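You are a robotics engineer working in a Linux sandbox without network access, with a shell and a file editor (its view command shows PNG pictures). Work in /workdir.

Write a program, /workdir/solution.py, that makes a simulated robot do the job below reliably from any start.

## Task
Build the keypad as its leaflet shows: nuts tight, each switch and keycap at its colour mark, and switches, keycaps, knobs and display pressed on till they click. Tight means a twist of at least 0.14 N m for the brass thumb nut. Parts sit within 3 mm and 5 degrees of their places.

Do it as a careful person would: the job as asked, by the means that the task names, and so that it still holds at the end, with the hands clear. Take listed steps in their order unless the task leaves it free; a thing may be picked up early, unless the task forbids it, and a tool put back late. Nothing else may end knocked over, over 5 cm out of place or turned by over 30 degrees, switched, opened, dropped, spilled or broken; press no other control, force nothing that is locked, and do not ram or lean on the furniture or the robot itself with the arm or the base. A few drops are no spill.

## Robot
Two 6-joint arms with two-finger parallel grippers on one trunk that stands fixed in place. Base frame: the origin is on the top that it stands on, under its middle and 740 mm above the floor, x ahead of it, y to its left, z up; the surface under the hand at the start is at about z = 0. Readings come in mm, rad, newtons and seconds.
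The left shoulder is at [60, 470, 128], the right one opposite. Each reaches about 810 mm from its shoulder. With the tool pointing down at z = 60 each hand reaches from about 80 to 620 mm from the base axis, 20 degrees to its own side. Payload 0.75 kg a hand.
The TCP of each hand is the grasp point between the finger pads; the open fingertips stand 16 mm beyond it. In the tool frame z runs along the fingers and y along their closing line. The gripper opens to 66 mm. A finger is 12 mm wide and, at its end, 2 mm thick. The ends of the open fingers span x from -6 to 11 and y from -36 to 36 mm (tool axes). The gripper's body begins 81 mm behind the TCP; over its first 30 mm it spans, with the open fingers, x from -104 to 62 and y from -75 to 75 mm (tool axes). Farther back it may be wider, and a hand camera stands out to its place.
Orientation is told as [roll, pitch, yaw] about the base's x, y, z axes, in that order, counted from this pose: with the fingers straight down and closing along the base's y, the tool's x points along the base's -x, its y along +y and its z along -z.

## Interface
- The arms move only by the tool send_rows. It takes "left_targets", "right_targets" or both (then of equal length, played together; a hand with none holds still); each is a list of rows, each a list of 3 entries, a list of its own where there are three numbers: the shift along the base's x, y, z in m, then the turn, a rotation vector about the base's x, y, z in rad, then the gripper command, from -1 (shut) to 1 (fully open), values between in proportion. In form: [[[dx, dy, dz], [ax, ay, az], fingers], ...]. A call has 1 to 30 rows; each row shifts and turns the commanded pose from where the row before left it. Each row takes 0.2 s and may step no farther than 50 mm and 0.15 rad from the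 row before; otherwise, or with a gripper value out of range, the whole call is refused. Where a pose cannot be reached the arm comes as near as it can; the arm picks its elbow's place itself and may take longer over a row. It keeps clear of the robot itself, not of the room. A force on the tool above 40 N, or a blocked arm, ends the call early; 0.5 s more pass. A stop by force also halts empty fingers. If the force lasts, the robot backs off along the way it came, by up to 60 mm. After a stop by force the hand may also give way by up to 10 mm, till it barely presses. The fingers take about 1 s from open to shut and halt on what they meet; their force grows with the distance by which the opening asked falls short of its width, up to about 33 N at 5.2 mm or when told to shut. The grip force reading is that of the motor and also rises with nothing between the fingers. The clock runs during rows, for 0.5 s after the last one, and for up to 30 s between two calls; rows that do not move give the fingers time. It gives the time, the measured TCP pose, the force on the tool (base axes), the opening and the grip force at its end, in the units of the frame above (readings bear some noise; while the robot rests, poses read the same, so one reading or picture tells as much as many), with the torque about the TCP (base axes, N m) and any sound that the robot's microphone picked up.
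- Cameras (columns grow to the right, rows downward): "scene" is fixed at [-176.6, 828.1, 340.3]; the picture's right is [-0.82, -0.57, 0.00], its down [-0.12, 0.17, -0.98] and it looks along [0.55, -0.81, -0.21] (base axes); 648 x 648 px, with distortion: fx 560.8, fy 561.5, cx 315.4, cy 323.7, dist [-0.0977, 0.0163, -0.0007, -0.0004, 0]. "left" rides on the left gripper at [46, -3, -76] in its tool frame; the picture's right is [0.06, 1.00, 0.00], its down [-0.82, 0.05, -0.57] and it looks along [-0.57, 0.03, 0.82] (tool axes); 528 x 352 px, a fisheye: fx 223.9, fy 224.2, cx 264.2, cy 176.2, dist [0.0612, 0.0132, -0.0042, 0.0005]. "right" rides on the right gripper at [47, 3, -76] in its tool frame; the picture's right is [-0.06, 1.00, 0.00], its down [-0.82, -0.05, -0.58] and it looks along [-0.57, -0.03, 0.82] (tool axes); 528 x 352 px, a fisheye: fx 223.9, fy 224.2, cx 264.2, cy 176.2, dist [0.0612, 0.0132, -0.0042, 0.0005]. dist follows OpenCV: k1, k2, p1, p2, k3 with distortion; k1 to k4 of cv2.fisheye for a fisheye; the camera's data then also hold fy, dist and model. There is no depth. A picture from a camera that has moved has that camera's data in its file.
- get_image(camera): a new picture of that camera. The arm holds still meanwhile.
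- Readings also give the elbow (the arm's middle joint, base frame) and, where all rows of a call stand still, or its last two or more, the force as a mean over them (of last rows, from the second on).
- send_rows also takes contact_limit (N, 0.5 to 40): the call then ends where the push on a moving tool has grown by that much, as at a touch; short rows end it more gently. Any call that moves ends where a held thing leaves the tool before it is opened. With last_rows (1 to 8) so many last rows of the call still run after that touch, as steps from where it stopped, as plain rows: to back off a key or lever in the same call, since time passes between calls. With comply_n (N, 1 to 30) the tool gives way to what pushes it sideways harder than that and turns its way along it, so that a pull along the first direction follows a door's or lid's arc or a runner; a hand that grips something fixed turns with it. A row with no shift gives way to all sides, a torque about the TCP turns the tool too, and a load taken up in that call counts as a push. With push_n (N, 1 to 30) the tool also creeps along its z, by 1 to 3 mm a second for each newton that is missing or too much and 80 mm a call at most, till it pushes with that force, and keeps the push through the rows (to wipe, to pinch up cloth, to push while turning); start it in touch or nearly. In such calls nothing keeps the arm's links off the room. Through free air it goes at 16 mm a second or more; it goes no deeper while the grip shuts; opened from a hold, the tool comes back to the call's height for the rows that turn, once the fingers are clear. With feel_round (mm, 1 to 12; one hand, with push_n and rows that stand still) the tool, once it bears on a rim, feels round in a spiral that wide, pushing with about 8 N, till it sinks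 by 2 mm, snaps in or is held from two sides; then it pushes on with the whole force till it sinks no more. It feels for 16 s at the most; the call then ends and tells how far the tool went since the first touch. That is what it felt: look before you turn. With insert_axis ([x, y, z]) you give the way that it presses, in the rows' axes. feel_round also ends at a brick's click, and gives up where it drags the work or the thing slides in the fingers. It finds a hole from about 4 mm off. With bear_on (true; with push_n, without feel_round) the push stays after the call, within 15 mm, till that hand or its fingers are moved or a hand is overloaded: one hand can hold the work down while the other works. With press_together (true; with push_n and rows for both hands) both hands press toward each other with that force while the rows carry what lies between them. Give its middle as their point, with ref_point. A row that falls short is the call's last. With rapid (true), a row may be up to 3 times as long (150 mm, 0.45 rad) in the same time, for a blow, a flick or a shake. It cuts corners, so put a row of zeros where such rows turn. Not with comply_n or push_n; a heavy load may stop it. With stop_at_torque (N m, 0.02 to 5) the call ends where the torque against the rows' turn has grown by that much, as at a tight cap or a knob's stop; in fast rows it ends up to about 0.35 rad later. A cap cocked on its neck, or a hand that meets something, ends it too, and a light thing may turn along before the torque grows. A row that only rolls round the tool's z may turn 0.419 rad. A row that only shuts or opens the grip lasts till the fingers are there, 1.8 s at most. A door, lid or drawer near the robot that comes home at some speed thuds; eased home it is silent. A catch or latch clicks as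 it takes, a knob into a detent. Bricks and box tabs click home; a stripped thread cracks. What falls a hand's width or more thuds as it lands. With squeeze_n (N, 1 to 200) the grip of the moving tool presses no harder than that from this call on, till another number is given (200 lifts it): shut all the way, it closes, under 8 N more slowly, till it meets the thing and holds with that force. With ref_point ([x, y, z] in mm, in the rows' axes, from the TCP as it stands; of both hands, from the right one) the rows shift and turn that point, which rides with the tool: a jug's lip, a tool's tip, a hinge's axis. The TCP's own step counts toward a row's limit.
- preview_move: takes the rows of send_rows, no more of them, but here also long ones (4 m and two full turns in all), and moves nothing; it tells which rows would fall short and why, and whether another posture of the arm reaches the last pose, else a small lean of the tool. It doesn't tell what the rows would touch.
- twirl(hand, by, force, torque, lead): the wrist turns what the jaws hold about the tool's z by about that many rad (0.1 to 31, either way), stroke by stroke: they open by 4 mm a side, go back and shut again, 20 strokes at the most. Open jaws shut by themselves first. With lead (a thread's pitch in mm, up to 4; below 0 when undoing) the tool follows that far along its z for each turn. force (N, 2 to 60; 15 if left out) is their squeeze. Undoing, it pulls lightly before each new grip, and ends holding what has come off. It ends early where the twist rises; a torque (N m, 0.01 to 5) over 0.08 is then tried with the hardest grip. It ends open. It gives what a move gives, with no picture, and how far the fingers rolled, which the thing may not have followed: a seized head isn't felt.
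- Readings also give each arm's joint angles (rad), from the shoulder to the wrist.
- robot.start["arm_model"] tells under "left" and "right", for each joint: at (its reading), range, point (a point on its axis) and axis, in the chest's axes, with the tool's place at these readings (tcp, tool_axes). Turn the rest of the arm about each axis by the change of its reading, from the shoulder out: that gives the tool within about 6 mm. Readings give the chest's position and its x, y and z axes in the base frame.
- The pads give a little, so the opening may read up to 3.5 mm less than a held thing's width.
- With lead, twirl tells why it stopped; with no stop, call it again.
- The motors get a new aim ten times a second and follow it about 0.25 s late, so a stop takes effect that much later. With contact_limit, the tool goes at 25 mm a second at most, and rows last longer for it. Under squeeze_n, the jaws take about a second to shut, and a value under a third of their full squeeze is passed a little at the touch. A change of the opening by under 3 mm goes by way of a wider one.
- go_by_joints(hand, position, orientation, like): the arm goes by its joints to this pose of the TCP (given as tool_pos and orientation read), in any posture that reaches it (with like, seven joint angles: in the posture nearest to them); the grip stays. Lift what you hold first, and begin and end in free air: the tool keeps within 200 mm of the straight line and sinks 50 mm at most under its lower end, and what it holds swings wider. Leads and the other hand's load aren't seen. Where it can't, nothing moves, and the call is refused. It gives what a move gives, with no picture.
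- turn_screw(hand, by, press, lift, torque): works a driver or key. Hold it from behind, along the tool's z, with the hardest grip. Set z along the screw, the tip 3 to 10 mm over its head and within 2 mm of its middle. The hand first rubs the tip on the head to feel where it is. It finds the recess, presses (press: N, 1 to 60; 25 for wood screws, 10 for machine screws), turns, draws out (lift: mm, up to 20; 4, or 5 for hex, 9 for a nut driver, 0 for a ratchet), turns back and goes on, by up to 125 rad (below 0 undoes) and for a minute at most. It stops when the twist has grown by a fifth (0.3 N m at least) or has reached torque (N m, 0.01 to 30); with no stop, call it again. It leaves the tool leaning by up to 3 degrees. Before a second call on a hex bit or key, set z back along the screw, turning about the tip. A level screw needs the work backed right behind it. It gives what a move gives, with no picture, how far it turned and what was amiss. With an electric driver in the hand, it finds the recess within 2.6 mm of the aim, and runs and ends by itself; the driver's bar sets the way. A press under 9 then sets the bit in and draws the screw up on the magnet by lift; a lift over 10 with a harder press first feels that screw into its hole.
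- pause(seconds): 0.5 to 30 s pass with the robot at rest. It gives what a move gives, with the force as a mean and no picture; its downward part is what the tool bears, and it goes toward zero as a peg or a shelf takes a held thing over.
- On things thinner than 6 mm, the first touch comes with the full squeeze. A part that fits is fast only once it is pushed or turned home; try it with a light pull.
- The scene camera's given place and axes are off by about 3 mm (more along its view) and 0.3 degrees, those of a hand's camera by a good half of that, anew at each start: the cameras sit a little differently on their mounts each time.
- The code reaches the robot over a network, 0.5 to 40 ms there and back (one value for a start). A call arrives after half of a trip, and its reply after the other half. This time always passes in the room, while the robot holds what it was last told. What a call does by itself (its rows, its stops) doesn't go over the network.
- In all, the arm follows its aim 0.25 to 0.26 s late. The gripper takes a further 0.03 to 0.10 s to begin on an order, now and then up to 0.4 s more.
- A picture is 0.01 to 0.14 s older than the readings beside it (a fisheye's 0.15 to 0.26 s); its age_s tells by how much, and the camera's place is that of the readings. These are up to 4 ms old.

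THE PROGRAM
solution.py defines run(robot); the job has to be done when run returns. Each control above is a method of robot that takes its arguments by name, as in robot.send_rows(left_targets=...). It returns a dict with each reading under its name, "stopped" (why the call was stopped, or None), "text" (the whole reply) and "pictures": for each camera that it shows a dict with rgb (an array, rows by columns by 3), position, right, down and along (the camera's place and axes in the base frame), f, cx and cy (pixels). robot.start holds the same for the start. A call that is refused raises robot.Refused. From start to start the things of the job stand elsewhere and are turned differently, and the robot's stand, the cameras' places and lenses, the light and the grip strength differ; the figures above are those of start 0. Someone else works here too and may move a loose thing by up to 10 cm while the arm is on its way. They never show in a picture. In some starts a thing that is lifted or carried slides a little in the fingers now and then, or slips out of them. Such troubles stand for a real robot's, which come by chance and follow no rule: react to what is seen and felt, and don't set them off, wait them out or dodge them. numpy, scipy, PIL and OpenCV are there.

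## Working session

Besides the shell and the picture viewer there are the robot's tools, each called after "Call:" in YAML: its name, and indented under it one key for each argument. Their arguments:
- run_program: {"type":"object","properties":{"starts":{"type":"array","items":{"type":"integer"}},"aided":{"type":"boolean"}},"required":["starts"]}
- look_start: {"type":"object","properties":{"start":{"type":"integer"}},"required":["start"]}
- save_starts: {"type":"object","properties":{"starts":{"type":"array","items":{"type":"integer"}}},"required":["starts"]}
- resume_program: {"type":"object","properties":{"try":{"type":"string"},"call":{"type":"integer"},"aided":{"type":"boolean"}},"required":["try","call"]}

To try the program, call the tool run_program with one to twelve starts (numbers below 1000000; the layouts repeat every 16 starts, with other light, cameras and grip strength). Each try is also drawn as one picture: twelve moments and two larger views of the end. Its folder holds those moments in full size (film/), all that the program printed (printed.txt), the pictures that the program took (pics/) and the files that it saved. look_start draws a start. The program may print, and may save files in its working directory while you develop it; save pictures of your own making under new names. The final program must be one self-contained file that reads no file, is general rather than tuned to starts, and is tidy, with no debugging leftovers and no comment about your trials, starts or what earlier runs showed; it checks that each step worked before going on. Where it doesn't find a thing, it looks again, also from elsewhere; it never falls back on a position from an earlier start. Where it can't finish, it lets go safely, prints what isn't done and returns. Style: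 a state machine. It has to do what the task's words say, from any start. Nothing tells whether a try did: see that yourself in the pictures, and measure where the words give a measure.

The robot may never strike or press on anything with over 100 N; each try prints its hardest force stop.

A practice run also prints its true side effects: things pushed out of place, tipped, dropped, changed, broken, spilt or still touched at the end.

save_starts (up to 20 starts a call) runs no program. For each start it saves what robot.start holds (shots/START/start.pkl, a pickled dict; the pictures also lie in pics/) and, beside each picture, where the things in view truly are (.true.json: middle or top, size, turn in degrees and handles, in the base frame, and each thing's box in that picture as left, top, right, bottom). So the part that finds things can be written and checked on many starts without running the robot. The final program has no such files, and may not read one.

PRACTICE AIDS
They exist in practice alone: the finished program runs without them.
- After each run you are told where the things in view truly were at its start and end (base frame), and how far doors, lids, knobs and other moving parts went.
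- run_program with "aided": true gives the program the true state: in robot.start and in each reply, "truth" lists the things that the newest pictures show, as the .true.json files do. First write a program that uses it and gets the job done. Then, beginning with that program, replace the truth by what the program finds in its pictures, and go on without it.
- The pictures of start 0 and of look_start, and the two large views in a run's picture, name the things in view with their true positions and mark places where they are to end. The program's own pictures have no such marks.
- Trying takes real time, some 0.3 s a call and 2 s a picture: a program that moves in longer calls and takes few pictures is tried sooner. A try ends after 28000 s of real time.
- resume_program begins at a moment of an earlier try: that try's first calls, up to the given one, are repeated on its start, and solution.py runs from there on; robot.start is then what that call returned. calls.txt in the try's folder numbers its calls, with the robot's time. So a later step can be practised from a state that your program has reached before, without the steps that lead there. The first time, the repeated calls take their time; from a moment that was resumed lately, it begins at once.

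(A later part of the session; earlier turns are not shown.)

```bash
cd /workdir; cat src/p_job.py
```

```text
# ---------------------------------------------------------------- the job

MOST_FAILURES = 14
OVER_KEYS = 56.0        # a height in the case's frame at which a part passes safely over all that is on it
GOOD_SHARE = 0.35       # of a large part's outline that a picture has to bear out
BOARD_FLOORS = (17, 4, 29)      # about how high a loose board lies: on the rack, on the bench, on the studs
SMALL_PARTS_REGION = np.array([(10, -580), (515, 110)])
BOARDS_REGION = np.array([(60, -120), (540, 450)])


class Step:
    """One board or small part that goes onto the case, or, without a place there, only out of its way."""

    def __init__(self, part, at=None, under=None, near=None):
        self.part, self.under, self.failures = part, under, 0
        self.near = near        # where to fetch it from, if that matters
        self.mounted = False    # whether it has been let go on its seat
        self.snapped = False    # whether it has been heard to snap in
        self.twists = []        # what a nut has borne in each stroke
        self.board = part if isinstance(part, Board) else None
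        if self.board:
            self.name, self.seat = part.name, pose(part.seat)
        else:
            self.kind, self.name = part[0], f"{part[1]} {part[0]}"
            self.shape, self.fitting = SHAPES[self.kind], FITTINGS[self.kind]
            self.seat = None if at is None else pose((*at, self.fitting.home))


def leaflet_steps():
    steps = []
    for board in BOARDS:
        steps.append(Step(board, under=steps[-1] if steps else None))
    plate = steps[-1]
    steps += [Step(("nut", "brass"), (x, STUD_Y), plate) for x in STUD_X]
    switches = [Step(("switch", colour), (KEY_X[colour], STUD_Y), plate) for colour in COLOURS]
    steps += switches + [Step(("cap", switch.part[1]), switch.seat[:2, 3], switch) for switch in switches]
    steps.append(Step(("display", "purple"), apply(pose(CIRCUIT.seat), HEADER.mean(axis=0))[:2], plate))
    return steps + [Step(("knob", "grey"), CIRCUIT.seat[:2] + at, plate) for at in ENCODERS]


class Job:
    """The state machine. Each state is a method that returns the next state."""

    def __init__(self, robot):
        self.robot = robot
        self.left, self.right = Arm(robot, "left"), Arm(robot, "right")
        self.arm = self.left            # the arm at work; all poses are as this arm sees them
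        self.to_do, self.done, self.left_undone = leaflet_steps(), [], []
        self.mat = self.case = self.case_goal = self.drag = None
        self.case_moves = 0
        self.case_seen = 0.0            # when a picture last bore out both the sides and the ends of the case
        self.overview = None            # a picture of the case from before a board in the hand hides it
        self.surveyed = False
        self.boards, self.homes = {}, {}    # where each loose board was last seen, and where it can be put back
        self.edge_grip = None           # the tool's pose in the frame of the board at hand, were it held by its edges
        self.doubted = []               # the steps that have been checked since a part popped out
        self.sightings = []
        self.target = None              # the sighting being fetched, with its pictures and its pose
        self.grip = self.held = None    # the grip in use, and the pose of the held part in the tool's frame

    def run(self):
        state = self.survey
        while state:
            try:
                state = state()
            except Exception as trouble:
                log('TROUBLE',trouble,'' if isinstance(trouble,Trouble) else __import__('traceback').format_exc())  #dbg
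                print(f"trouble in {state.__name__}: {trouble}")
                if state == self.finish or not self.to_do:
                    break
                self.step.failures += 1
                state = self.finish if self.step.failures > 2 * MOST_FAILURES else self.recover
        missing = [step.name for step in self.left_undone + self.to_do]
        missing += ["a part that popped out and did not click again"] * (self.right.clicks() < len(self.pressed()))
        print("not done: " + ", ".join(missing) if missing else "the keypad is built")

    @property
    def step(self):
        return self.to_do[0]

    # ------------------------------------------------------------ what lies where

    def pressed(self):
        """The steps done whose parts hold by a click."""
        return [step for step in self.done if not step.board and step.fitting.force]

    def holding(self):
        """Whether the fingers' opening fits the grip in use; an indirect grip may have the part by its corners."""
        return self.arm.holds(self.grip.width, 2 if self.grip.direct else 9)

    def check_holding(self):
        if not self.holding():
            raise Trouble(f"the {self.step.name} is no longer in the hand")

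    def keypad(self, *more):
        """The case with all that is on it by now, and with what these further steps add."""
        steps = self.done + list(more)
        blocks = [block(apply(step.seat, square(*step.shape.size)), step.fitting.home) for step in steps if not step.board]
        return stack([step.board for step in steps if step.board], blocks)

    def obstacles(self, but=None):
        """Boxes around the mat, the keypad and the loose small parts."""
        along = self.mat[1] - self.mat[0]
        boxes = [(level(self.mat[0], np.arctan2(along[1], along[0])), [(0, 0, -20), (np.linalg.norm(along), 840, MAT_TOP)])]
        boxes += [(self.case, corners) for corners in self.keypad().blocks + [block(square(*CASE.size), -20)]]
        boxes += [(self.case, block(circle(6, STUD_TOP, (x, STUD_Y)), 0)) for x in STUD_X]
        for sighting in self.sightings:
            score, part = sighting.best()
            if sighting is not but and score > 0.75:
                boxes.append((sighting.fits[part][1], block(square(*SHAPES[part[0]].size + 2), -10)))
            elif sighting is not but and sighting.clearness > 0.25:
                boxes.append((pose(sighting.at), block(square(22, 22, 8), -20)))
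        return boxes

    def free_spot(self, near):
        """A bare place on the mat, close to a point."""
        boards = [footprint(CASE, self.case)] + [footprint(board, frame) for board, frame in self.boards.items()]

        def cost(spot):
            room = [np.linalg.norm((spot - sighting.at)[:2]) - 12 for sighting in self.sightings]
            room += [-inside(corners, spot) for corners in boards]
            room += [inside(self.mat, spot), 540 - reach_of("right", spot)]
            return shortfall(np.array(room) / 42) + np.linalg.norm((spot - near)[:2]) / 600

        return min(ground_grid((210, -370), (440, 10), MAT_TOP, 12.0).reshape(-1, 3), key=cost)

    def look_past(self, view):
        """A copy of the picture without the pixels of the thing in the hand."""
        view = copy(view)
        if self.held is not None:
            corners = self.step.board.rim if self.step.board else self.step.shape.corners
            view.blank(apply(view.tool @ self.held, corners))
        return view

    def search(self, board, last_seen, floors):
        """Looks for a large part where it was last seen, then all over the arm's side. Returns its pose."""
        self.arm.gap = self.arm.gap if self.held is not None else FULL_OPENING
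        for all_over in (False, True):
            views = [self.look_past(view) for view in look_from(self.arm, SURVEYS[self.arm.side] * all_over)]
            at = (locate(views, board, floors, BENCH)[0] if all_over else last_seen)[:3, 3]
            views = []
            for _ in range(4):
                views.append(self.look_past(look_at(self.arm, at, 105, views)))
                frame, shares = locate(views, board, floors, at[:2] + [[-170], [170]])
                if min(shares) > GOOD_SHARE and len(views) > 1:
                    return frame
                if shares[0] > GOOD_SHARE:
                    at = (at + frame[:3, 3]) / 2
                elif len(views) > 1:
                    break
        raise Trouble(f"the {board.name} is not to be seen")

    def find_case(self):
        self.case = self.search(self.keypad(), self.case, [MAT_TOP + CASE_FEET])
        self.case_seen = self.arm.reply["time"]

    def sees_case(self, views):
        """Updates the case's pose if these pictures bear it out. Its ends, which may glare, need not show every time."""
        keypad, now = self.keypad(), self.arm.reply["time"]
        rounds = [(4, NEAR, True), (4, WIDE, True)] + [(1.5, NEAR, False)] * (now < self.case_seen + 90)
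        for lengthwise, reaches, with_ends in rounds:
            frame, (sides, ends) = follow_outlines(views, keypad, level(self.case[:3, 3], yaw_of(self.case)),
                                                   (lengthwise, 4, 3, 0.006, 0.006, 0.03), reaches)
            counts = follow_outlines.last  #dbg
            newest = follow_outlines(views[-1:], keypad, frame, (1, 1, 1, 0.003, 0.003, 0.005), (3, 2))[1][0]
            log('  case #%d'%views[-1].n,ps(frame),'by',(inverse(self.case)@frame)[:3,3].round(1),'%.2f %.2f'%(sides,ends),*counts,'newest %.2f'%newest)  #dbg
            shown = ends > GOOD_SHARE * (0.6 if sides > 0.6 else 1)
            if sides > GOOD_SHARE and newest > 0.6 * GOOD_SHARE and (shown or not with_ends):
                self.case, self.case_seen = frame, now if with_ends else self.case_seen
                return True
        return False

    def measure_case(self, views):
        if not self.sees_case(views):
            self.arm.rise(30)
            self.find_case()
            raise Trouble("the case was not where it had been")

    def use(self, arm):
        if arm is not self.arm:
            park(self.arm)
            self.arm = arm
            self.find_case()

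    def sight(self, views, region):
        """Renews the sightings in a region as far as these pictures show it, the wanted part on the keypad included."""
        self.sightings = [old for old in self.sightings if np.any(old.at[:2] < region[0])
                          or np.any(old.at[:2] > region[1]) or not clear_views(views, old.at, 1)]
        self.sightings += find_sightings(views, footprint(CASE, self.case), region)
        if self.done and not self.step.board:
            twins = [step.seat[:3, 3] for step in self.done if step.part == self.step.part]
            twins += [CIRCUIT.seat + (*at, 0) for at in ENCODERS if self.step.kind != "knob"]
            self.sightings += find_strays(views, self.case, self.step.part, apply(self.case, np.reshape(twins, (-1, 3))))

    def look_along_keypad(self):
        views = []
        for x in (-75, -75, 0, 0, 75, 75):
            views.append(look_at(self.arm, apply(self.case, (x, 0, 20)), 55, views[-1:], self.obstacles()))
        return views

    def look_around(self, at):
        views = []
        for _ in range(3):
            views.append(look_at(self.arm, at, 100, views))
        self.sight(views, np.clip(at[:2] + [[-130], [130]], *SMALL_PARTS_REGION))

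    def seen_on_seat(self, view):
        """Whether the part shows on its seat, in this picture or else in one from elsewhere."""
        step, views = self.step, [view]
        while True:
            self.measure_case(views[-1:])
            seat = self.case @ step.seat
            score, frame = Matcher(views[-1], apply(seat, step.shape.middle), step.shape, 6).match(seat)
            log('  on seat %.2f'%score,(inverse(seat)@frame)[:2,3].round(1),paint_of(patches_of(views[-1:],step.kind,frame),step.kind,frame))  #dbg
            bare = likeness(views[-1:], "switch", self.case @ step.under.seat) if step.kind == "cap" else 0
            seen = score > max(SHOWN[step.kind], bare) and np.linalg.norm(step_to(seat, frame)[:2]) < 4
            if seen or len(views) > 1:
                return seen
            views.append(look_at(self.arm, seat[:3, 3], 55, views, self.obstacles()))

    # ------------------------------------------------------------ states: the course of the job

    def survey(self):
        """Calibrates both arms and notes where the boards, the mat, the case and the small parts lie."""
        self.arm = self.left
        views = calibrate(self.left)
        self.boards = {board: locate(views, board, BOARD_FLOORS[:2], BOARDS_REGION)[0] for board in BOARDS}
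        self.arm = self.right
        views = calibrate(self.right)
        self.mat = find_mat(views)
        self.case, shares = locate(views, CASE, [MAT_TOP + CASE_FEET], BENCH)
        if min(shares) < GOOD_SHARE:
            self.find_case()
        self.sight(views, SMALL_PARTS_REGION)
        align(self.right, views, touch_mat(self.right, [self.free_spot(near) for near in TOUCH_PLACES]))
        self.mat, self.surveyed = find_mat(views), True
        if min(shares) > GOOD_SHARE:
            self.case = follow_outlines(views, CASE, self.case, (8, 8, 10, 0.01, 0.01, 0.05), WIDE)[0]
        log('  case after touches',ps(self.case))  #dbg
        return self.choose_step

    def choose_step(self):
        while self.to_do and (self.step.failures > MOST_FAILURES or self.step.under in self.left_undone):
            self.left_undone.append(self.to_do.pop(0))
        if not (self.to_do and self.step.mounted):
            self.doubt_a_part()
        if not self.to_do:
            return self.finish
        if not self.surveyed:
            return self.survey
        if self.step.seat is not None and self.plan_case():
            return self.clear_way
        self.use(self.left if self.step.board else self.right)
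        if self.step.mounted:
            return self.check_board if self.step.board else self.check_part
        return self.find_board if self.step.board else self.find_part

    def doubt_a_part(self):
        """If a part has popped out, puts the nearest of those that have not been checked since back on the list."""
        if self.right.clicks() >= len(self.pressed()):
            self.doubted = []
            return
        hand = inverse(self.case) @ self.right.true_pose()
        on_top = [step for step in self.pressed() if all(other.under is not step for other in self.done)]
        on_top.sort(key=lambda step: np.linalg.norm(step_to(hand, step.seat)[:2]))
        # The first one, the likeliest by far, gets a second try.
        unchecked = [step for step in on_top if step not in self.doubted[1:]]
        if unchecked:
            self.doubted.append(unchecked[0])
            self.redo(unchecked[0])

    def redo(self, step):
        step.twists = []
        self.done.remove(step)
        self.to_do.insert(0, step)

    def plan_case(self):
        """Whether the case has to be moved; if so, sets its goal and the next drag toward it."""
        for_boards = self.step.board is not None
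        now = awkwardness(self.case, for_boards, self.mat)
        margin = 0.9 if self.case_goal is None and (self.done or self.case_moves) else 0.3
        if now > margin and self.case_goal is None:
            self.case_goal = place_for_case(
< truncated lines 286-554 >
...target.tried

        def cost(grip):
            return grip.cost + 0.7 * sum(np.linalg.norm(step_to(grip.part @ grip.tool, old)[3:]) < 0.15 for old in tried)

        for grip in sorted(options, key=cost)[:20]:
            tool = grip.part @ grip.tool
            if arm.can_go(pose(-2.5 * outward_at(arm.side, tool)) @ tool):
                tried.append(tool)
                return grip
        raise Trouble(f"there is no way to take hold of the {self.step.name}")

    def pick_part(self):
        arm, step, sighting = self.arm, self.step, self.target
        frame = sighting.fits[step.part][1]
        upright, lowest = tilt_of(frame) < 0.16, step.shape.lowest(frame)
        frame = level(frame[:3, 3], yaw_of(frame)) if upright else frame
        # On the bench, the floor tells the height better than the pictures do.
        lift = MAT_TOP * (inside(self.mat, sighting.at) + lowest > 0.5) - step.shape.lowest(frame)
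        if not sighting.floor and (upright or abs(lift) < 5):
            frame = raised(frame, lift)
        grip = self.choose_grip(grips(arm.side, step.kind, frame, self.obstacles(but=sighting)))
        log('  grip cost %.2f'%grip.cost,'direct',grip.direct,'gap',grip.gap,ps(grip.part@grip.tool@hand_down((0,0,0))))  #dbg
        self.grip, arm.gap, frame = grip, grip.gap, grip.part
        arm.arrive(raised(frame @ grip.tool, 35))
        lean, standing = 0.1 * (not upright), upright and not sighting.floor
        spreads = (3, 3, 3 * (not standing), lean, lean, max(lean, 0.15 * bool(step.shape.period)))
        clear = apply(frame, step.shape.corners)[:, 2].max() + 3 - apply(frame @ grip.tool, finger_points(20))[:, 2].min()
        for height in (clear, 4):
            sighting.views = ([] if standing else sighting.views) + [arm.look()]
            frame = fit_shape(patches_of(sighting.views, step.kind, frame), step.part, frame, spreads, (3, 2, 1, 0, 0))
            score = likeness(sighting.views[-1:], step.kind, frame)
            log('  pre #%d'%sighting.views[-1].n,ps(frame),'%.2f'%score)  #dbg
            if score < 0.3:
                raise Trouble(f"the {step.name} has moved")
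            arm.land(raised(frame @ grip.tool, height), 1.2 if height > 4 else 0.8)
        arm.sink_to((frame @ grip.tool)[2, 3])
        arm.set_gap(0)
        if not self.holding():
            arm.set_gap(grip.gap)
            raise Trouble(f"the fingers missed the {step.name}")
        # The pads centre and square the part; they leave its place and its lean along their faces as it was.
        off = step_to(inverse(grip.tool), inverse(arm.true_pose()) @ frame)
        self.held = nudged(inverse(grip.tool), off * (1, 0, 1, 0, 1, 0))
        log('  shut',arm.reading('opening'),'off',off.round(2))  #dbg
        self.sightings = [other for other in self.sightings if np.linalg.norm((other.at - sighting.at)[:2]) > 12]
        arm.shift(35 * UP, pace=12)
        self.check_holding()
        return self.check_hold if grip.direct and step.seat is not None else self.set_part_down

    def measure_part(self):
        """Updates the pose of the part in the hand. One picture tells little of its depth and lean."""
        arm, step = self.arm, self.step
        self.check_holding()
        view = arm.look().in_tool()
        patches = patches_of([view], step.kind, self.held)
        frame = fit_shape(patches, step.part, self.held, (4, 0.5, 4, 0.01, 0.15, 0.01), (4, 3, 2, 1, 0, 0, 0))
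        loose = frame  #dbg
        if abs(step_to(self.held, frame)[4]) < 0.2:
            before, after = (apply(entry, step.shape.middle) - view.camera[:3, 3] for entry in (self.held, frame))
            across_sight = np.linalg.norm(np.cross(unit(before), after))
            slid = abs(after[2] - before[2]) > (2.5 if across_sight > 1.5 else 4.5)
            shift = after * (1 if slid else before[2] / after[2]) - before
            frame = fit_shape(patches, step.part, pose(shift) @ self.held, (2, 0.5, 2 * slid, 0, 0, 0), (1, 0, 0))
        log('  hold #%d'%view.n,'loose',(step_to(self.held,loose)*[1,1,1,57,57,57]).round(1),'%.2f'%likeness([view],step.kind,loose),'taken',step_to(self.held,frame)[:3].round(1),'%.2f'%likeness([view],step.kind,frame),'at',frame[:3,3].round(1))  #dbg
        gain = likeness([view], step.kind, frame) - likeness([view], step.kind, self.held)
        log('    gain %.2f'%gain)  #dbg
        if gain > 0.03 or gain > -0.02 and np.linalg.norm(step_to(self.held, frame)[:3]) < 1.2:
            self.held = frame

    def set_part_down(self):
        """Stands the part on a bare place, as upright as it goes, to take it anew from there."""
        arm, step = self.arm, self.step
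        spot = self.free_spot(np.array([300, -230, 0]))
        goal = setting_down(arm.side, step.kind, self.held, spot, self.obstacles())
        arm.arrive(raised(goal, 35))
        self.measure_part()
        goal = setting_down(arm.side, step.kind, self.held, spot, self.obstacles())
        log('  set down',ps(goal@self.held),'tool',ps(goal@hand_down((0,0,0))))  #dbg
        arm.arrive(raised(goal, 20), over=0)
        arm.land(raised(goal, 10), 2.0)
        arm.feel_down(18)
        frame = arm.true_pose() @ self.held
        arm.set_gap(arm.reading("opening") + LETTING_GO)
        self.held = None
        self.sightings.append(Sighting(apply(frame, step.shape.middle), 0.5, {step.part: (0.76, frame)}, disturbed=True))
        step.failures += 1
        arm.rise(45)
        return self.choose_step

    # ------------------------------------------------------------ states: mounting a small part

    def at_seat(self, tool, height):
        """This tool pose, given in the part's frame, with the part this high over its seat and either way round."""
        # The camera sees the case best when it looks from the middle toward the nearer end.
        seat, side = self.step.seat, self.arm.side
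        tools = [self.case @ seat @ level((0, 0, 0), np.pi * (seat[0, 3] < 0) + turn) @ tool for turn in (0, np.pi)]
        return raised(tools[strain(side, tools[0]) > strain(side, tools[1]) + 0.4], height)

    def mounting_pose(self, height):
        """The tool pose that has the held part this high over where it first meets its seat."""
        return self.at_seat(inverse(self.held), self.step.fitting.entry - self.step.fitting.home + height)

    def check_hold(self):
        """Measures the part in the fingers against the bare mat beside the keypad."""
        tool = self.mounting_pose(20)
        tool[:2, 3] = self.free_spot(tool[:3, 3])[:2]
        self.arm.go(tool)
        self.measure_part()
        off = step_to(inverse(self.grip.tool), self.held)
        if abs(off[0]) > 4 or not -3 < off[2] < 3.5 or abs(off[4]) > 0.1:
            return self.set_part_down
        return self.align_part

    def align_part(self):
        """Looks at the seat and brings the part close over it."""
        arm = self.arm
        arm.arrive(self.mounting_pose(OVER_KEYS - self.step.fitting.entry) @ pose((-30, 0, 0)))
        overview = self.look_past(arm.look())
        self.measure_case([overview])
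        arm.land(self.mounting_pose(12), attempts=1)
        self.measure_case([overview, self.look_past(arm.look())])
        for _ in range(2):
            miss = arm.land(self.mounting_pose(8), 0.55, attempts=5)
            log('  hover miss',(step_to(arm.true_pose(), self.mounting_pose(8))*[1,1,1,57,57,57]).round(1))  #dbg
            if np.linalg.norm(miss[:2]) < 0.7 and abs(miss[2]) < 3:
                break
        self.check_holding()
        return self.start_nut if self.step.kind == "nut" else self.press_part

    def above_seat(self):
        return (inverse(self.case @ self.step.seat) @ self.arm.true_pose() @ self.held)[:3, 3]

    def clicks_due(self):
        """The count of clicks once this part and all before it are home."""
        return max(self.arm.clicks(), len(self.pressed())) + 1

    def let_go(self, width):
        """Opens the fingers while they still press a little; easing off fully would wrench the part sideways."""
        self.arm.ease_off(0.5)
        self.arm.set_gap(width + LETTING_GO)
        self.held, self.step.mounted = None, True
        self.arm.rise(60)

    def press_part(self):
        """Presses the part on until it clicks; where it bears on a rim, the hand feels round for the way in."""
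        arm, step = self.arm, self.step
        snaps, found = arm.snaps, step.fitting.found - step.fitting.home
        arm.press(step.fitting.force, self.above_seat()[2] + 6, self.clicks_due(), self.above_seat()[2] - found)
        log('  pressed',arm.snaps-snaps,self.above_seat().round(1))  #dbg
        if arm.snaps == snaps and self.above_seat()[2] > found and self.holding():
            arm.ease_off()
            arm.feel_round(step.fitting.force)
            log('  felt round',arm.snaps-snaps,self.above_seat().round(1))  #dbg
        step.snapped, (*aside, height) = arm.snaps > snaps, self.above_seat()
        sunk = -2.5 < height < found and np.hypot(*aside) < 2.5 and step.kind != "cap" and self.holding()
        if not step.snapped and not sunk:
            raise Trouble(f"the {step.name} did not go in")
        self.let_go(self.grip.width)
        return self.step_done if step.snapped else self.check_part

    def reach_around(self, room):
        """Centres the fingers, open by this much more than its width, around the part on its seat."""
        arm, around = self.arm, self.at_seat(direct_grip(self.step.kind), 0.5)
        arm.gap = self.step.shape.size[0] + room
        arm.arrive(raised(around, 30))
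        arm.land(raised(around, 4), 0.7)
        arm.sink_to(around[2, 3])

    def press_again(self):
        """Takes hold of a part on its seat that has not clicked or may have popped out, and presses it home."""
        arm, step = self.arm, self.step
        width, snaps, clicks, due = step.shape.size[0], arm.snaps, arm.clicks(), self.clicks_due()
        self.reach_around(14)
        arm.set_gap(0)
        log('  regrip',arm.reading('opening'),arm.clicks()-due)  #dbg
        if not arm.holds(width, 3):
            arm.set_gap(width + LETTING_GO)
            arm.rise(45)
            return self.take_back
        arm.press(step.fitting.force + 2, 8, due)
        log('  pressed again',arm.clicks()-due)  #dbg
        if arm.clicks() < due:
            loaded = arm.aim
            z=arm.read_pose()[2,3]  #dbg
            arm.draw_up(1.5, step=3)
            log('  drawn up %.1f'%(arm.read_pose()[2,3]-z),arm.clicks()-due)  #dbg
            arm.move(line(arm.aim, loaded, 2.0) + [loaded] * 3)
            log('  down again %.1f'%(arm.read_pose()[2,3]-z),arm.clicks()-due)  #dbg
        step.snapped |= arm.snaps > snaps
        self.let_go(width)
        if arm.clicks() < clicks:
            raise Trouble(f"the {step.name} popped out")
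        return self.step_done if step.snapped else self.take_back

    def take_back(self):
        """The part is not home, so it counts as a loose part that lies on the keypad."""
        step = self.step
        frame, step.mounted, step.snapped, step.twists = self.case @ step.seat, False, False, []
        self.sightings.append(Sighting(apply(frame, step.shape.middle), 0.5, {step.part: (0.76, frame)}, True, frame[2, 3]))
        raise Trouble(f"the {step.name} is not home")

    def check_part(self):
        """Looks whether the part that was let go is on its seat."""
        self.arm.gap = 40
        self.arm.go(self.at_seat(grip_pose((0, 0, 0)) @ pose((-15, 0, 0)), 48))
        if not self.seen_on_seat(self.arm.look()):
            return self.take_back
        if self.step.kind == "nut":
            return self.take_nut_anew
        return self.step_done if self.arm.clicks() > len(self.pressed()) else self.press_again

    # ------------------------------------------------------------ states: the nuts

    def start_nut(self):
        """Sets the nut onto the stud and loosens the grip."""
        arm = self.arm
        if not arm.feel_down(13):
            raise Trouble("the nut did not meet the stud")
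        log('  on stud',self.above_seat().round(1))  #dbg
        if np.linalg.norm(self.above_seat()[:2]) > 1.3 and self.step.failures < 4:
            raise Trouble("the nut came down beside the stud's middle")
        self.held, self.step.mounted = None, True
        arm.set_gap(0, 15)
        return self.run_nut_down

    def regrip_nut(self, squeeze):
        """Opens the fingers, rolls back, and shuts them again around the stud. Returns whether they hold the nut."""
        arm = self.arm
        arm.set_gap(28)
        between_tips = apply(arm.true_pose(), TIPS - (NUT_OFF_MIDDLE, 0, 0))
        off = apply(self.case @ self.step.seat, 5.5 * UP) - between_tips
        arm.shift(np.clip(0.4 * off, -2, 2))
        arm.roll_to(-2.2)
        arm.set_gap(0, squeeze)
        log('    regrip off',off.round(1),'op',arm.reading('opening'))  #dbg
        return arm.holds(self.step.shape.size[0])

    def leave_nut(self):
        self.arm.set_gap(self.step.shape.size[0] + LETTING_GO)
        self.arm.rise(45)

    def run_nut_down(self):
        """Turns the nut with a light grip until it goes hard."""
        for _ in range(14):
            if self.arm.roll_to(2.5, stop_at_torque=0.1) or not self.regrip_nut(15):
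                break
        self.leave_nut()
        return self.check_part

    def take_nut_anew(self):
        self.reach_around(12)
        return self.tighten_nut

    def twist_nut(self, idle):
        """One short stroke. Returns the highest twist that the nut has borne, beyond the wrist's idle twist."""
        twists = []
        while len(twists) < 5 and self.arm.sure_of_aim and max(twists, default=0) < TIGHT + 0.05:
            self.arm.roll(0.2, 0.1)
            twists.append(self.arm.twist() - idle)
        log('    twists',np.round(twists,2),'idle %.2f'%idle)  #dbg
        return max(twists, default=0)

    def tighten_nut(self):
        """Turns the nut with the hardest grip until it has twice borne more than the twist asked for."""
        arm, step, idle = self.arm, self.step, []
        for _ in range(3):
            arm.roll(0.1)
            idle.append(arm.twist())
        for stroke in range(6):
            if not arm.sure_of_aim or not self.regrip_nut(200):
                break
            step.twists.append(self.twist_nut(np.mean(idle)))
            if sorted([0] + step.twists)[-2] > TIGHT + (0.03 if len(step.twists) < 6 else 0.01):
                self.leave_nut()
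                return self.step_done
            if stroke and max(step.twists[-2:]) < 0.06 and step.failures < MOST_FAILURES and self.regrip_nut(15):
                step.failures, step.twists = step.failures + 1, []
                return self.run_nut_down
        bare_stud = stroke == 0 and arm.reading("opening") < 8
        self.leave_nut()
        if bare_stud:
            return self.take_back
        raise Trouble("the nut is not tight yet")


def run(robot):
    Job(robot).run()
```

```bash
cd /workdir; sed -n 284,560p src/p_job.py
```

```text
        if now > margin and self.case_goal is None:
            self.case_goal = place_for_case(
                self.case, for_boards, self.mat, [point for board, frame in self.boards.items() for point in apply(frame, board.rim)],
                [sighting.at for sighting in self.sightings if sighting.best()[0] > 0.75])
        self.drag = None
        if now > margin and now > awkwardness(self.case_goal, for_boards, self.mat) + margin and self.case_moves < 14:
            top = max([CASE.size[2]] + [step.board.seat[2] + step.board.size[2] for step in self.done if step.board])
            self.drag = next_drag(self.case, self.case_goal, self.mat, top, self.obstacles(), self.arm.side)
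        log('  awkward %.2f'%now,'goal',None if self.case_goal is None else (ps(self.case_goal),'%.2f'%awkwardness(self.case_goal,for_boards,self.mat)),self.drag and (self.drag.side,self.drag.end,ps(self.drag.way[-1])))  #dbg
        self.case_goal = self.case_goal if self.drag else None
        return self.drag is not None

    def clear_way(self):
        """Has a small part set aside if it lies where the case is to go."""
        self.case_moves += 1
        for sighting in self.sightings:
            score, part = sighting.best()
            if score > 0.75 and self.case_moves < 8 and in_the_way(self.drag.way, self.case_goal, sighting.at)[0]:
                self.to_do.insert(0, Step(part, near=sighting.at))
                return self.choose_step
        return self.move_case

    def step_done(self):
        log('DONE',self.step.name,'failures',self.step.failures)  #dbg
        self.done.append(self.to_do.pop(0))
        return self.choose_step

    def recover(self):
        """Lifts the hand clear, and goes on with or without the part in it."""
        if self.held is None and self.arm.gap == 0:
            self.arm.set_gap(max(self.arm.reading("opening") + LETTING_GO, STUD_GAP))
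        self.arm.rise(50)
        if self.held is None:
            return self.choose_step
        if not self.holding():
            return self.lose_part
        if self.step.board:
            return self.put_board_back
        take_anew = self.step.failures % 3 == 0 or self.step.seat is None or not self.grip.direct
        return self.set_part_down if take_anew else self.check_hold

    def lose_part(self):
        """The part has left the fingers; it is looked for where it may have fallen."""
        at = apply(self.arm.true_pose(), self.held[:3, 3])
        print(f"the {self.step.name} slipped out of the fingers")
        self.held = None
        self.arm.set_gap(FULL_OPENING)
        if self.step.board:
            self.boards[self.step.board] = pose(np.r_[at[:2], RACK_TOP])
        else:
            self.look_around(at * (1, 1, 0) + 15 * UP)
            if beside_case(self.case, at)[0] < 5:
                floor = self.case[2, 3] + STRAY_FLOOR
                self.sightings.append(Sighting(np.r_[at[:2], floor + 7], 0.6, {}, floor=floor))
        return self.choose_step

    def finish(self):
        if self.held is not None:
            self.put_board_back() if self.step.board else self.set_part_down()
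        self.arm.rise(30)
        park(self.arm)

    # ------------------------------------------------------------ states: the case and the boards

    def move_case(self):
        """Leads one end of the case toward where both arms reach it, by the stud or by the nut on it."""
        self.use(self.left if self.drag.side == "left" else self.right)
        arm, end, grip = self.arm, self.drag.end, self.drag.grip
        arm.gap = FULL_OPENING
        arm.arrive(raised(self.case @ grip, 50))
        if not self.sees_case([arm.look()]):
            self.find_case()
            arm.arrive(raised(self.case @ grip, 50))
        arm.gap = STUD_GAP
        arm.land(raised(self.case @ grip, 8), 1.5)
        arm.sink_to((self.case @ grip)[2, 3] + 1.5)
        arm.set_gap(0)
        log('  shut',arm.reading('opening'),arm.reading('finger_force'))  #dbg
        nuts = [step for step in self.done if not step.board and step.kind == "nut" and step.seat[0, 3] * end > 0]
        if arm.holds(SHAPES["nut"].size[0] if nuts else 5):
            floor = arm.true_pose()[2, 3]
            arm.draw_up(6, step=8)
            way = dragged(self.case, end, self.drag.way[-1])
            lifted = step_to(arm.to_read(way[0] @ grip), arm.aim)
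            log('  lifted',lifted.round(2),'real %.1f'%(arm.true_pose()[2,3]-floor))  #dbg
            stopped = arm.follow([nudged(arm.to_read(frame @ grip), lifted) for frame in way[1:] + way[-1:]])
            for _ in range(3):
                short = step_to(arm.true_pose(), way[-1] @ grip)[:2]
                if not stopped and np.linalg.norm(short) > 5:
                    stopped = arm.shift(np.clip(short, -20, 20), pace=6, rest=2)
            self.case = raised(arm.true_pose() @ inverse(grip), floor - arm.true_pose()[2, 3])
            log('  at end real %.1f'%(arm.true_pose()[2,3]-floor),arm.reading('contact_force'))  #dbg
            arm.sink_to(floor + 2, beyond=20)
        arm.set_gap(STUD_GAP)
        arm.rise(50)
        for step in nuts:
            self.redo(step)
        self.find_case()
        return self.choose_step

    def find_board(self):
        """Takes a close look at the case and at the board, and chooses the grip."""
        arm, board = self.arm, self.step.board
        arm.gap = FULL_OPENING
        if self.step.failures:
            self.boards[board] = self.search(board, self.boards[board], BOARD_FLOORS)
        lying, seat = self.boards[board], self.case @ self.step.seat
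        if board is DAMPER and np.sin(yaw_of(lying)) > 0:
            lying = lying @ level((0, 0, 0), np.pi)
        tool = min(board_grips(), key=lambda grip: strain(arm.side, lying @ grip) + strain(arm.side, seat @ grip)
                   + reach_of(arm.side, (seat @ grip)[:3, 3]) / 500)
        # A board that has come to lie on the case hides it; it goes back to its place first.
        on_case = beside_case(self.case, apply(lying, board.rim)).min() < 3 and board in self.homes
        if not on_case:
            arm.go(board_view(seat, tool))
            self.overview = arm.look()
            self.measure_case([self.overview])
        arm.arrive(board_view(lying, tool))
        view = arm.look()
        lying, shares = follow_outlines([view], board, lying, (6, 6, 4, 0.1, 0.02, 0.05), WIDE[1:])
        log('  board #%d'%view.n,ps(lying),shares.round(2),*follow_outlines.last)  #dbg
        if min(shares) < 0.7 * GOOD_SHARE:
            raise Trouble(f"the {board.name} is not where it had been")
        if not on_case:
            self.homes.setdefault(board, lying)
        self.edge_grip, self.grip = tool, Grip(0, lying, tool, board.size[1], board.size[1] + 14, not on_case)
        # Inside the case's rim there is no room for a finger beside the circuit board.
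        if board is CIRCUIT:
            self.grip = Grip(0, lying, by_header(tool), 5, 18, not on_case)
        return self.pick_board

    def pick_board(self):
        arm, grip = self.arm, self.grip
        tool = grip.part @ grip.tool
        arm.gap = min(grip.gap, FULL_OPENING)
        arm.land(raised(tool, 10), 1.2)
        if grip.direct and grip.part[2, 3] > RACK_TOP - 5:
            arm.sink_to(tool[2, 3])
        else:
            arm.feel_down(arm.true_pose()[2, 3] - tool[2, 3] + 2, ease=0.4)
        arm.set_gap(0)
        log('  shut',arm.reading('opening'),(inverse(tool)@arm.true_pose())[:3,3].round(1))  #dbg
        if not self.holding():
            arm.set_gap(grip.gap)
            raise Trouble(f"the fingers missed the {self.step.name}")
        self.held = inverse(arm.true_pose()) @ grip.part
        arm.shift(40 * UP, pace=10)
        self.check_holding()
        return self.lay_board if grip.direct else self.put_board_back

    def put_board_back(self):
        arm, home = self.arm, self.homes[self.step.board]
        arm.arrive(raised(home @ inverse(self.held), 30), pace=30)
        arm.feel_down(34)
        arm.set_gap(self.grip.width + LETTING_GO)
        self.held, self.boards[self.step.board] = None, home
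        self.step.failures += 1
        arm.rise(45)
        return self.choose_step

    def measure_board(self, view, spreads, reaches):
        """Updates the pose of the board in the hand. Returns whether the picture bears it out."""
        self.check_holding()
        frame, shares = follow_outlines([view], self.step.board, view.tool @ self.held, spreads, reaches)
        log('  held #%d'%view.n,ps(inverse(view.tool@self.held)@frame),shares.round(2),*follow_outlines.last,'to seat',ps(inverse(self.case@self.step.seat)@frame))  #dbg
        # Seen from the header in the board's middle, its ends lie too far off.
        shown = (shares[0] if self.step.board is CIRCUIT else min(shares)) > 0.7 * GOOD_SHARE
        if shown:
            self.held = inverse(view.tool) @ frame
        return shown

    def lay_board(self):
        """Lowers the board over the studs and lets go above its seat, for it to slide down them."""
        arm, step = self.arm, self.step

        def goal(height):
            return raised(self.case @ step.seat @ inverse(self.held), height)

        arm.arrive(goal(38), pace=30)
        view = arm.look()
        if not (self.measure_board(view, (2, 2, 2, 0.03, 0.03, 0.02), NEAR)
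                or self.measure_board(view, (6, 6, 6, 0.1, 0.1, 0.05), (20,) + WIDE)):
            raise Trouble(f"the {step.name} has shifted in the fingers")
        hover = STUD_TOP - step.seat[2, 3] + 5
        for _ in range(4):
            arm.land(goal(hover), 0.6)
            view = arm.look()
            self.measure_board(view, (1, 1, 1.5, 0.01, 0.015, 0.01), NEAR)
            self.measure_case([self.overview, self.look_past(view)])
            log('  holes',self.hole_misses().round(1).tolist())  #dbg
            if np.linalg.norm(self.hole_misses()[:, :2], axis=1).max() < 1.0:
                break
        arm.sink_to(goal(2)[2, 3])
        self.measure_board(arm.look(), (2, 2, 2, 0.03, 0.05, 0.02), NEAR)
        log('  holes sunk',self.hole_misses().round(1).tolist())  #dbg
        if self.hole_misses()[:, 2].max() > -1.5:
            raise Trouble(f"the {step.name} did not go over the studs")
        arm.set_gap(self.grip.gap if step.board is CIRCUIT else self.grip.width + LETTING_GO)
        self.held, step.mounted = None, True
        arm.rise(45)
        return self.check_board

    def hole_misses(self):
        """Where the holes of the board in the hand are, each counted from the top of its stud."""
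        studs = np.array([(x, STUD_Y, STUD_TOP) for x in STUD_X])
        holes = (studs - self.step.seat[:3, 3]) * (1, 1, 0)
        return apply(inverse(self.case) @ self.arm.true_pose() @ self.held, holes) - studs

    def check_board(self):
        """Looks whether the board lies flat on its seat, judged against the case in the same picture."""
        arm, step = self.arm, self.step
        self.boards[step.board] = self.case @ step.seat
        arm.gap, step.mounted = FULL_OPENING, False
        arm.go(board_view(self.case @ step.seat, self.edge_grip), over=0)
        view, below = arm.look(), self.keypad()
        below.blocks = self.keypad(step).blocks
        case, shares = follow_outlines([view], below, self.case, (4, 4, 3, 0.006, 0.006, 0.03))
        log('  case under it',(inverse(self.case)@case)[:3,3].round(1),shares.round(2),*follow_outlines.last)  #dbg
        self.case = case if shares[0] > GOOD_SHARE else self.case
        frame, shares = follow_outlines([view], step.board, self.case @ step.seat, (3, 3, 3, 0.03, 0.03, 0.02))
        off = step_to(self.case @ step.seat, frame)
        log('  laid #%d'%view.n,ps(inverse(self.case@step.seat)@frame),shares.round(2),*follow_outlines.last)  #dbg
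        if min(shares) < 0.7 * GOOD_SHARE or np.linalg.norm(off[:3] / (3, 3, 4)) > 1 or np.linalg.norm(off[3:]) > 0.045:
            raise Trouble(f"the {step.name} does not lie on its seat")
        del self.boards[step.board]
        return self.step_done

    # ------------------------------------------------------------ states: fetching a small part

    def taken_for(self):
        return shared_out(self.sightings, [step.part for step in self.to_do + self.left_undone if step.seat is not None])

    def find_part(self):
        """Takes a close look at the likeliest sighting of the part."""
        arm, part, taken_for = self.arm, self.step.part, self.taken_for()
        arm.gap = FULL_OPENING
        ratings = {sighting: sighting.rating(part, taken_for.get(sighting)) for sighting in self.sightings}
        likely = [sighting for sighting in self.sightings if part not in sighting.ruled_out and ratings[sighting] > 0.33]
        if self.step.near is not None:
            likely = [sighting for sighting in likely if np.linalg.norm(sighting.at - self.step.near) < 25]
            if not likely:
                self.to_do.pop(0)
                return self.choose_step
        if not likely:
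            self.sight(look_from(arm, SURVEYS[arm.side]) + self.look_along_keypad(), SMALL_PARTS_REGION)
            raise Trouble(f"the {self.step.name} had to be searched for anew")
        sighting = self.target = max(likely, key=ratings.get)
        expected = sighting.best()[0] > 0.75 and not sighting.floor
        mounted = [apply(self.case @ step.seat, step.shape.middle) for step in self.done if not step.board]
        sighting.ruled_out.add(part)
        sighting.inspect(lambda earlier: look_at(arm, sighting.at, 35, earlier, self.obstacles()), part, mounted)
        log('  inspect',part,sighting.at.round(),[v.n for v in sighting.views],'K' if sighting.floor else '',{p[0][:3]+p[1][:3]:round(f[0],2) for p,f in sighting.fits.items() if p},ps(sighting.fits[part][1]) if part in sighting.fits else '')  #dbg
        # On the keypad, a part's dark edges hardly show.
        if sighting.score(part) > max((0.55 if sighting.floor else 0.68) - 0.012 * self.step.failures, 0.48):
            self.sightings += [new for new in sighting.split_off(part)
                               if all(np.linalg.norm((new.at - old.at)[:2]) > 10 for old in self.sightings)]
            # Another part may fit a little better as long as that one has been seen elsewhere.
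            if sighting.score(part) >= max(sighting.score(self.taken_for().get(sighting)), sighting.best()[0] - 0.1):
                sighting.ruled_out.clear()
                self.sightings = [other for other in self.sightings if other is sighting or not other.floor]
                return self.pick_part
        if sighting.floor:
            self.sightings.remove(sighting)
        elif expected and sighting.best()[0] < 0.68:
            self.look_around(sighting.at)
            raise Trouble(f"the {self.step.name} is not where it had been")
        return self.find_part

    def choose_grip(self, options):
        """The best grip that the arm can get to; what has been tried on this sighting counts for less."""
        arm, tried = self.arm, self.target.tried

        def cost(grip):
            return grip.cost + 0.7 * sum(np.linalg.norm(step_to(grip.part @ grip.tool, old)[3:]) < 0.15 for old in tried)

        for grip in sorted(options, key=cost)[:20]:
            tool = grip.part @ grip.tool
```

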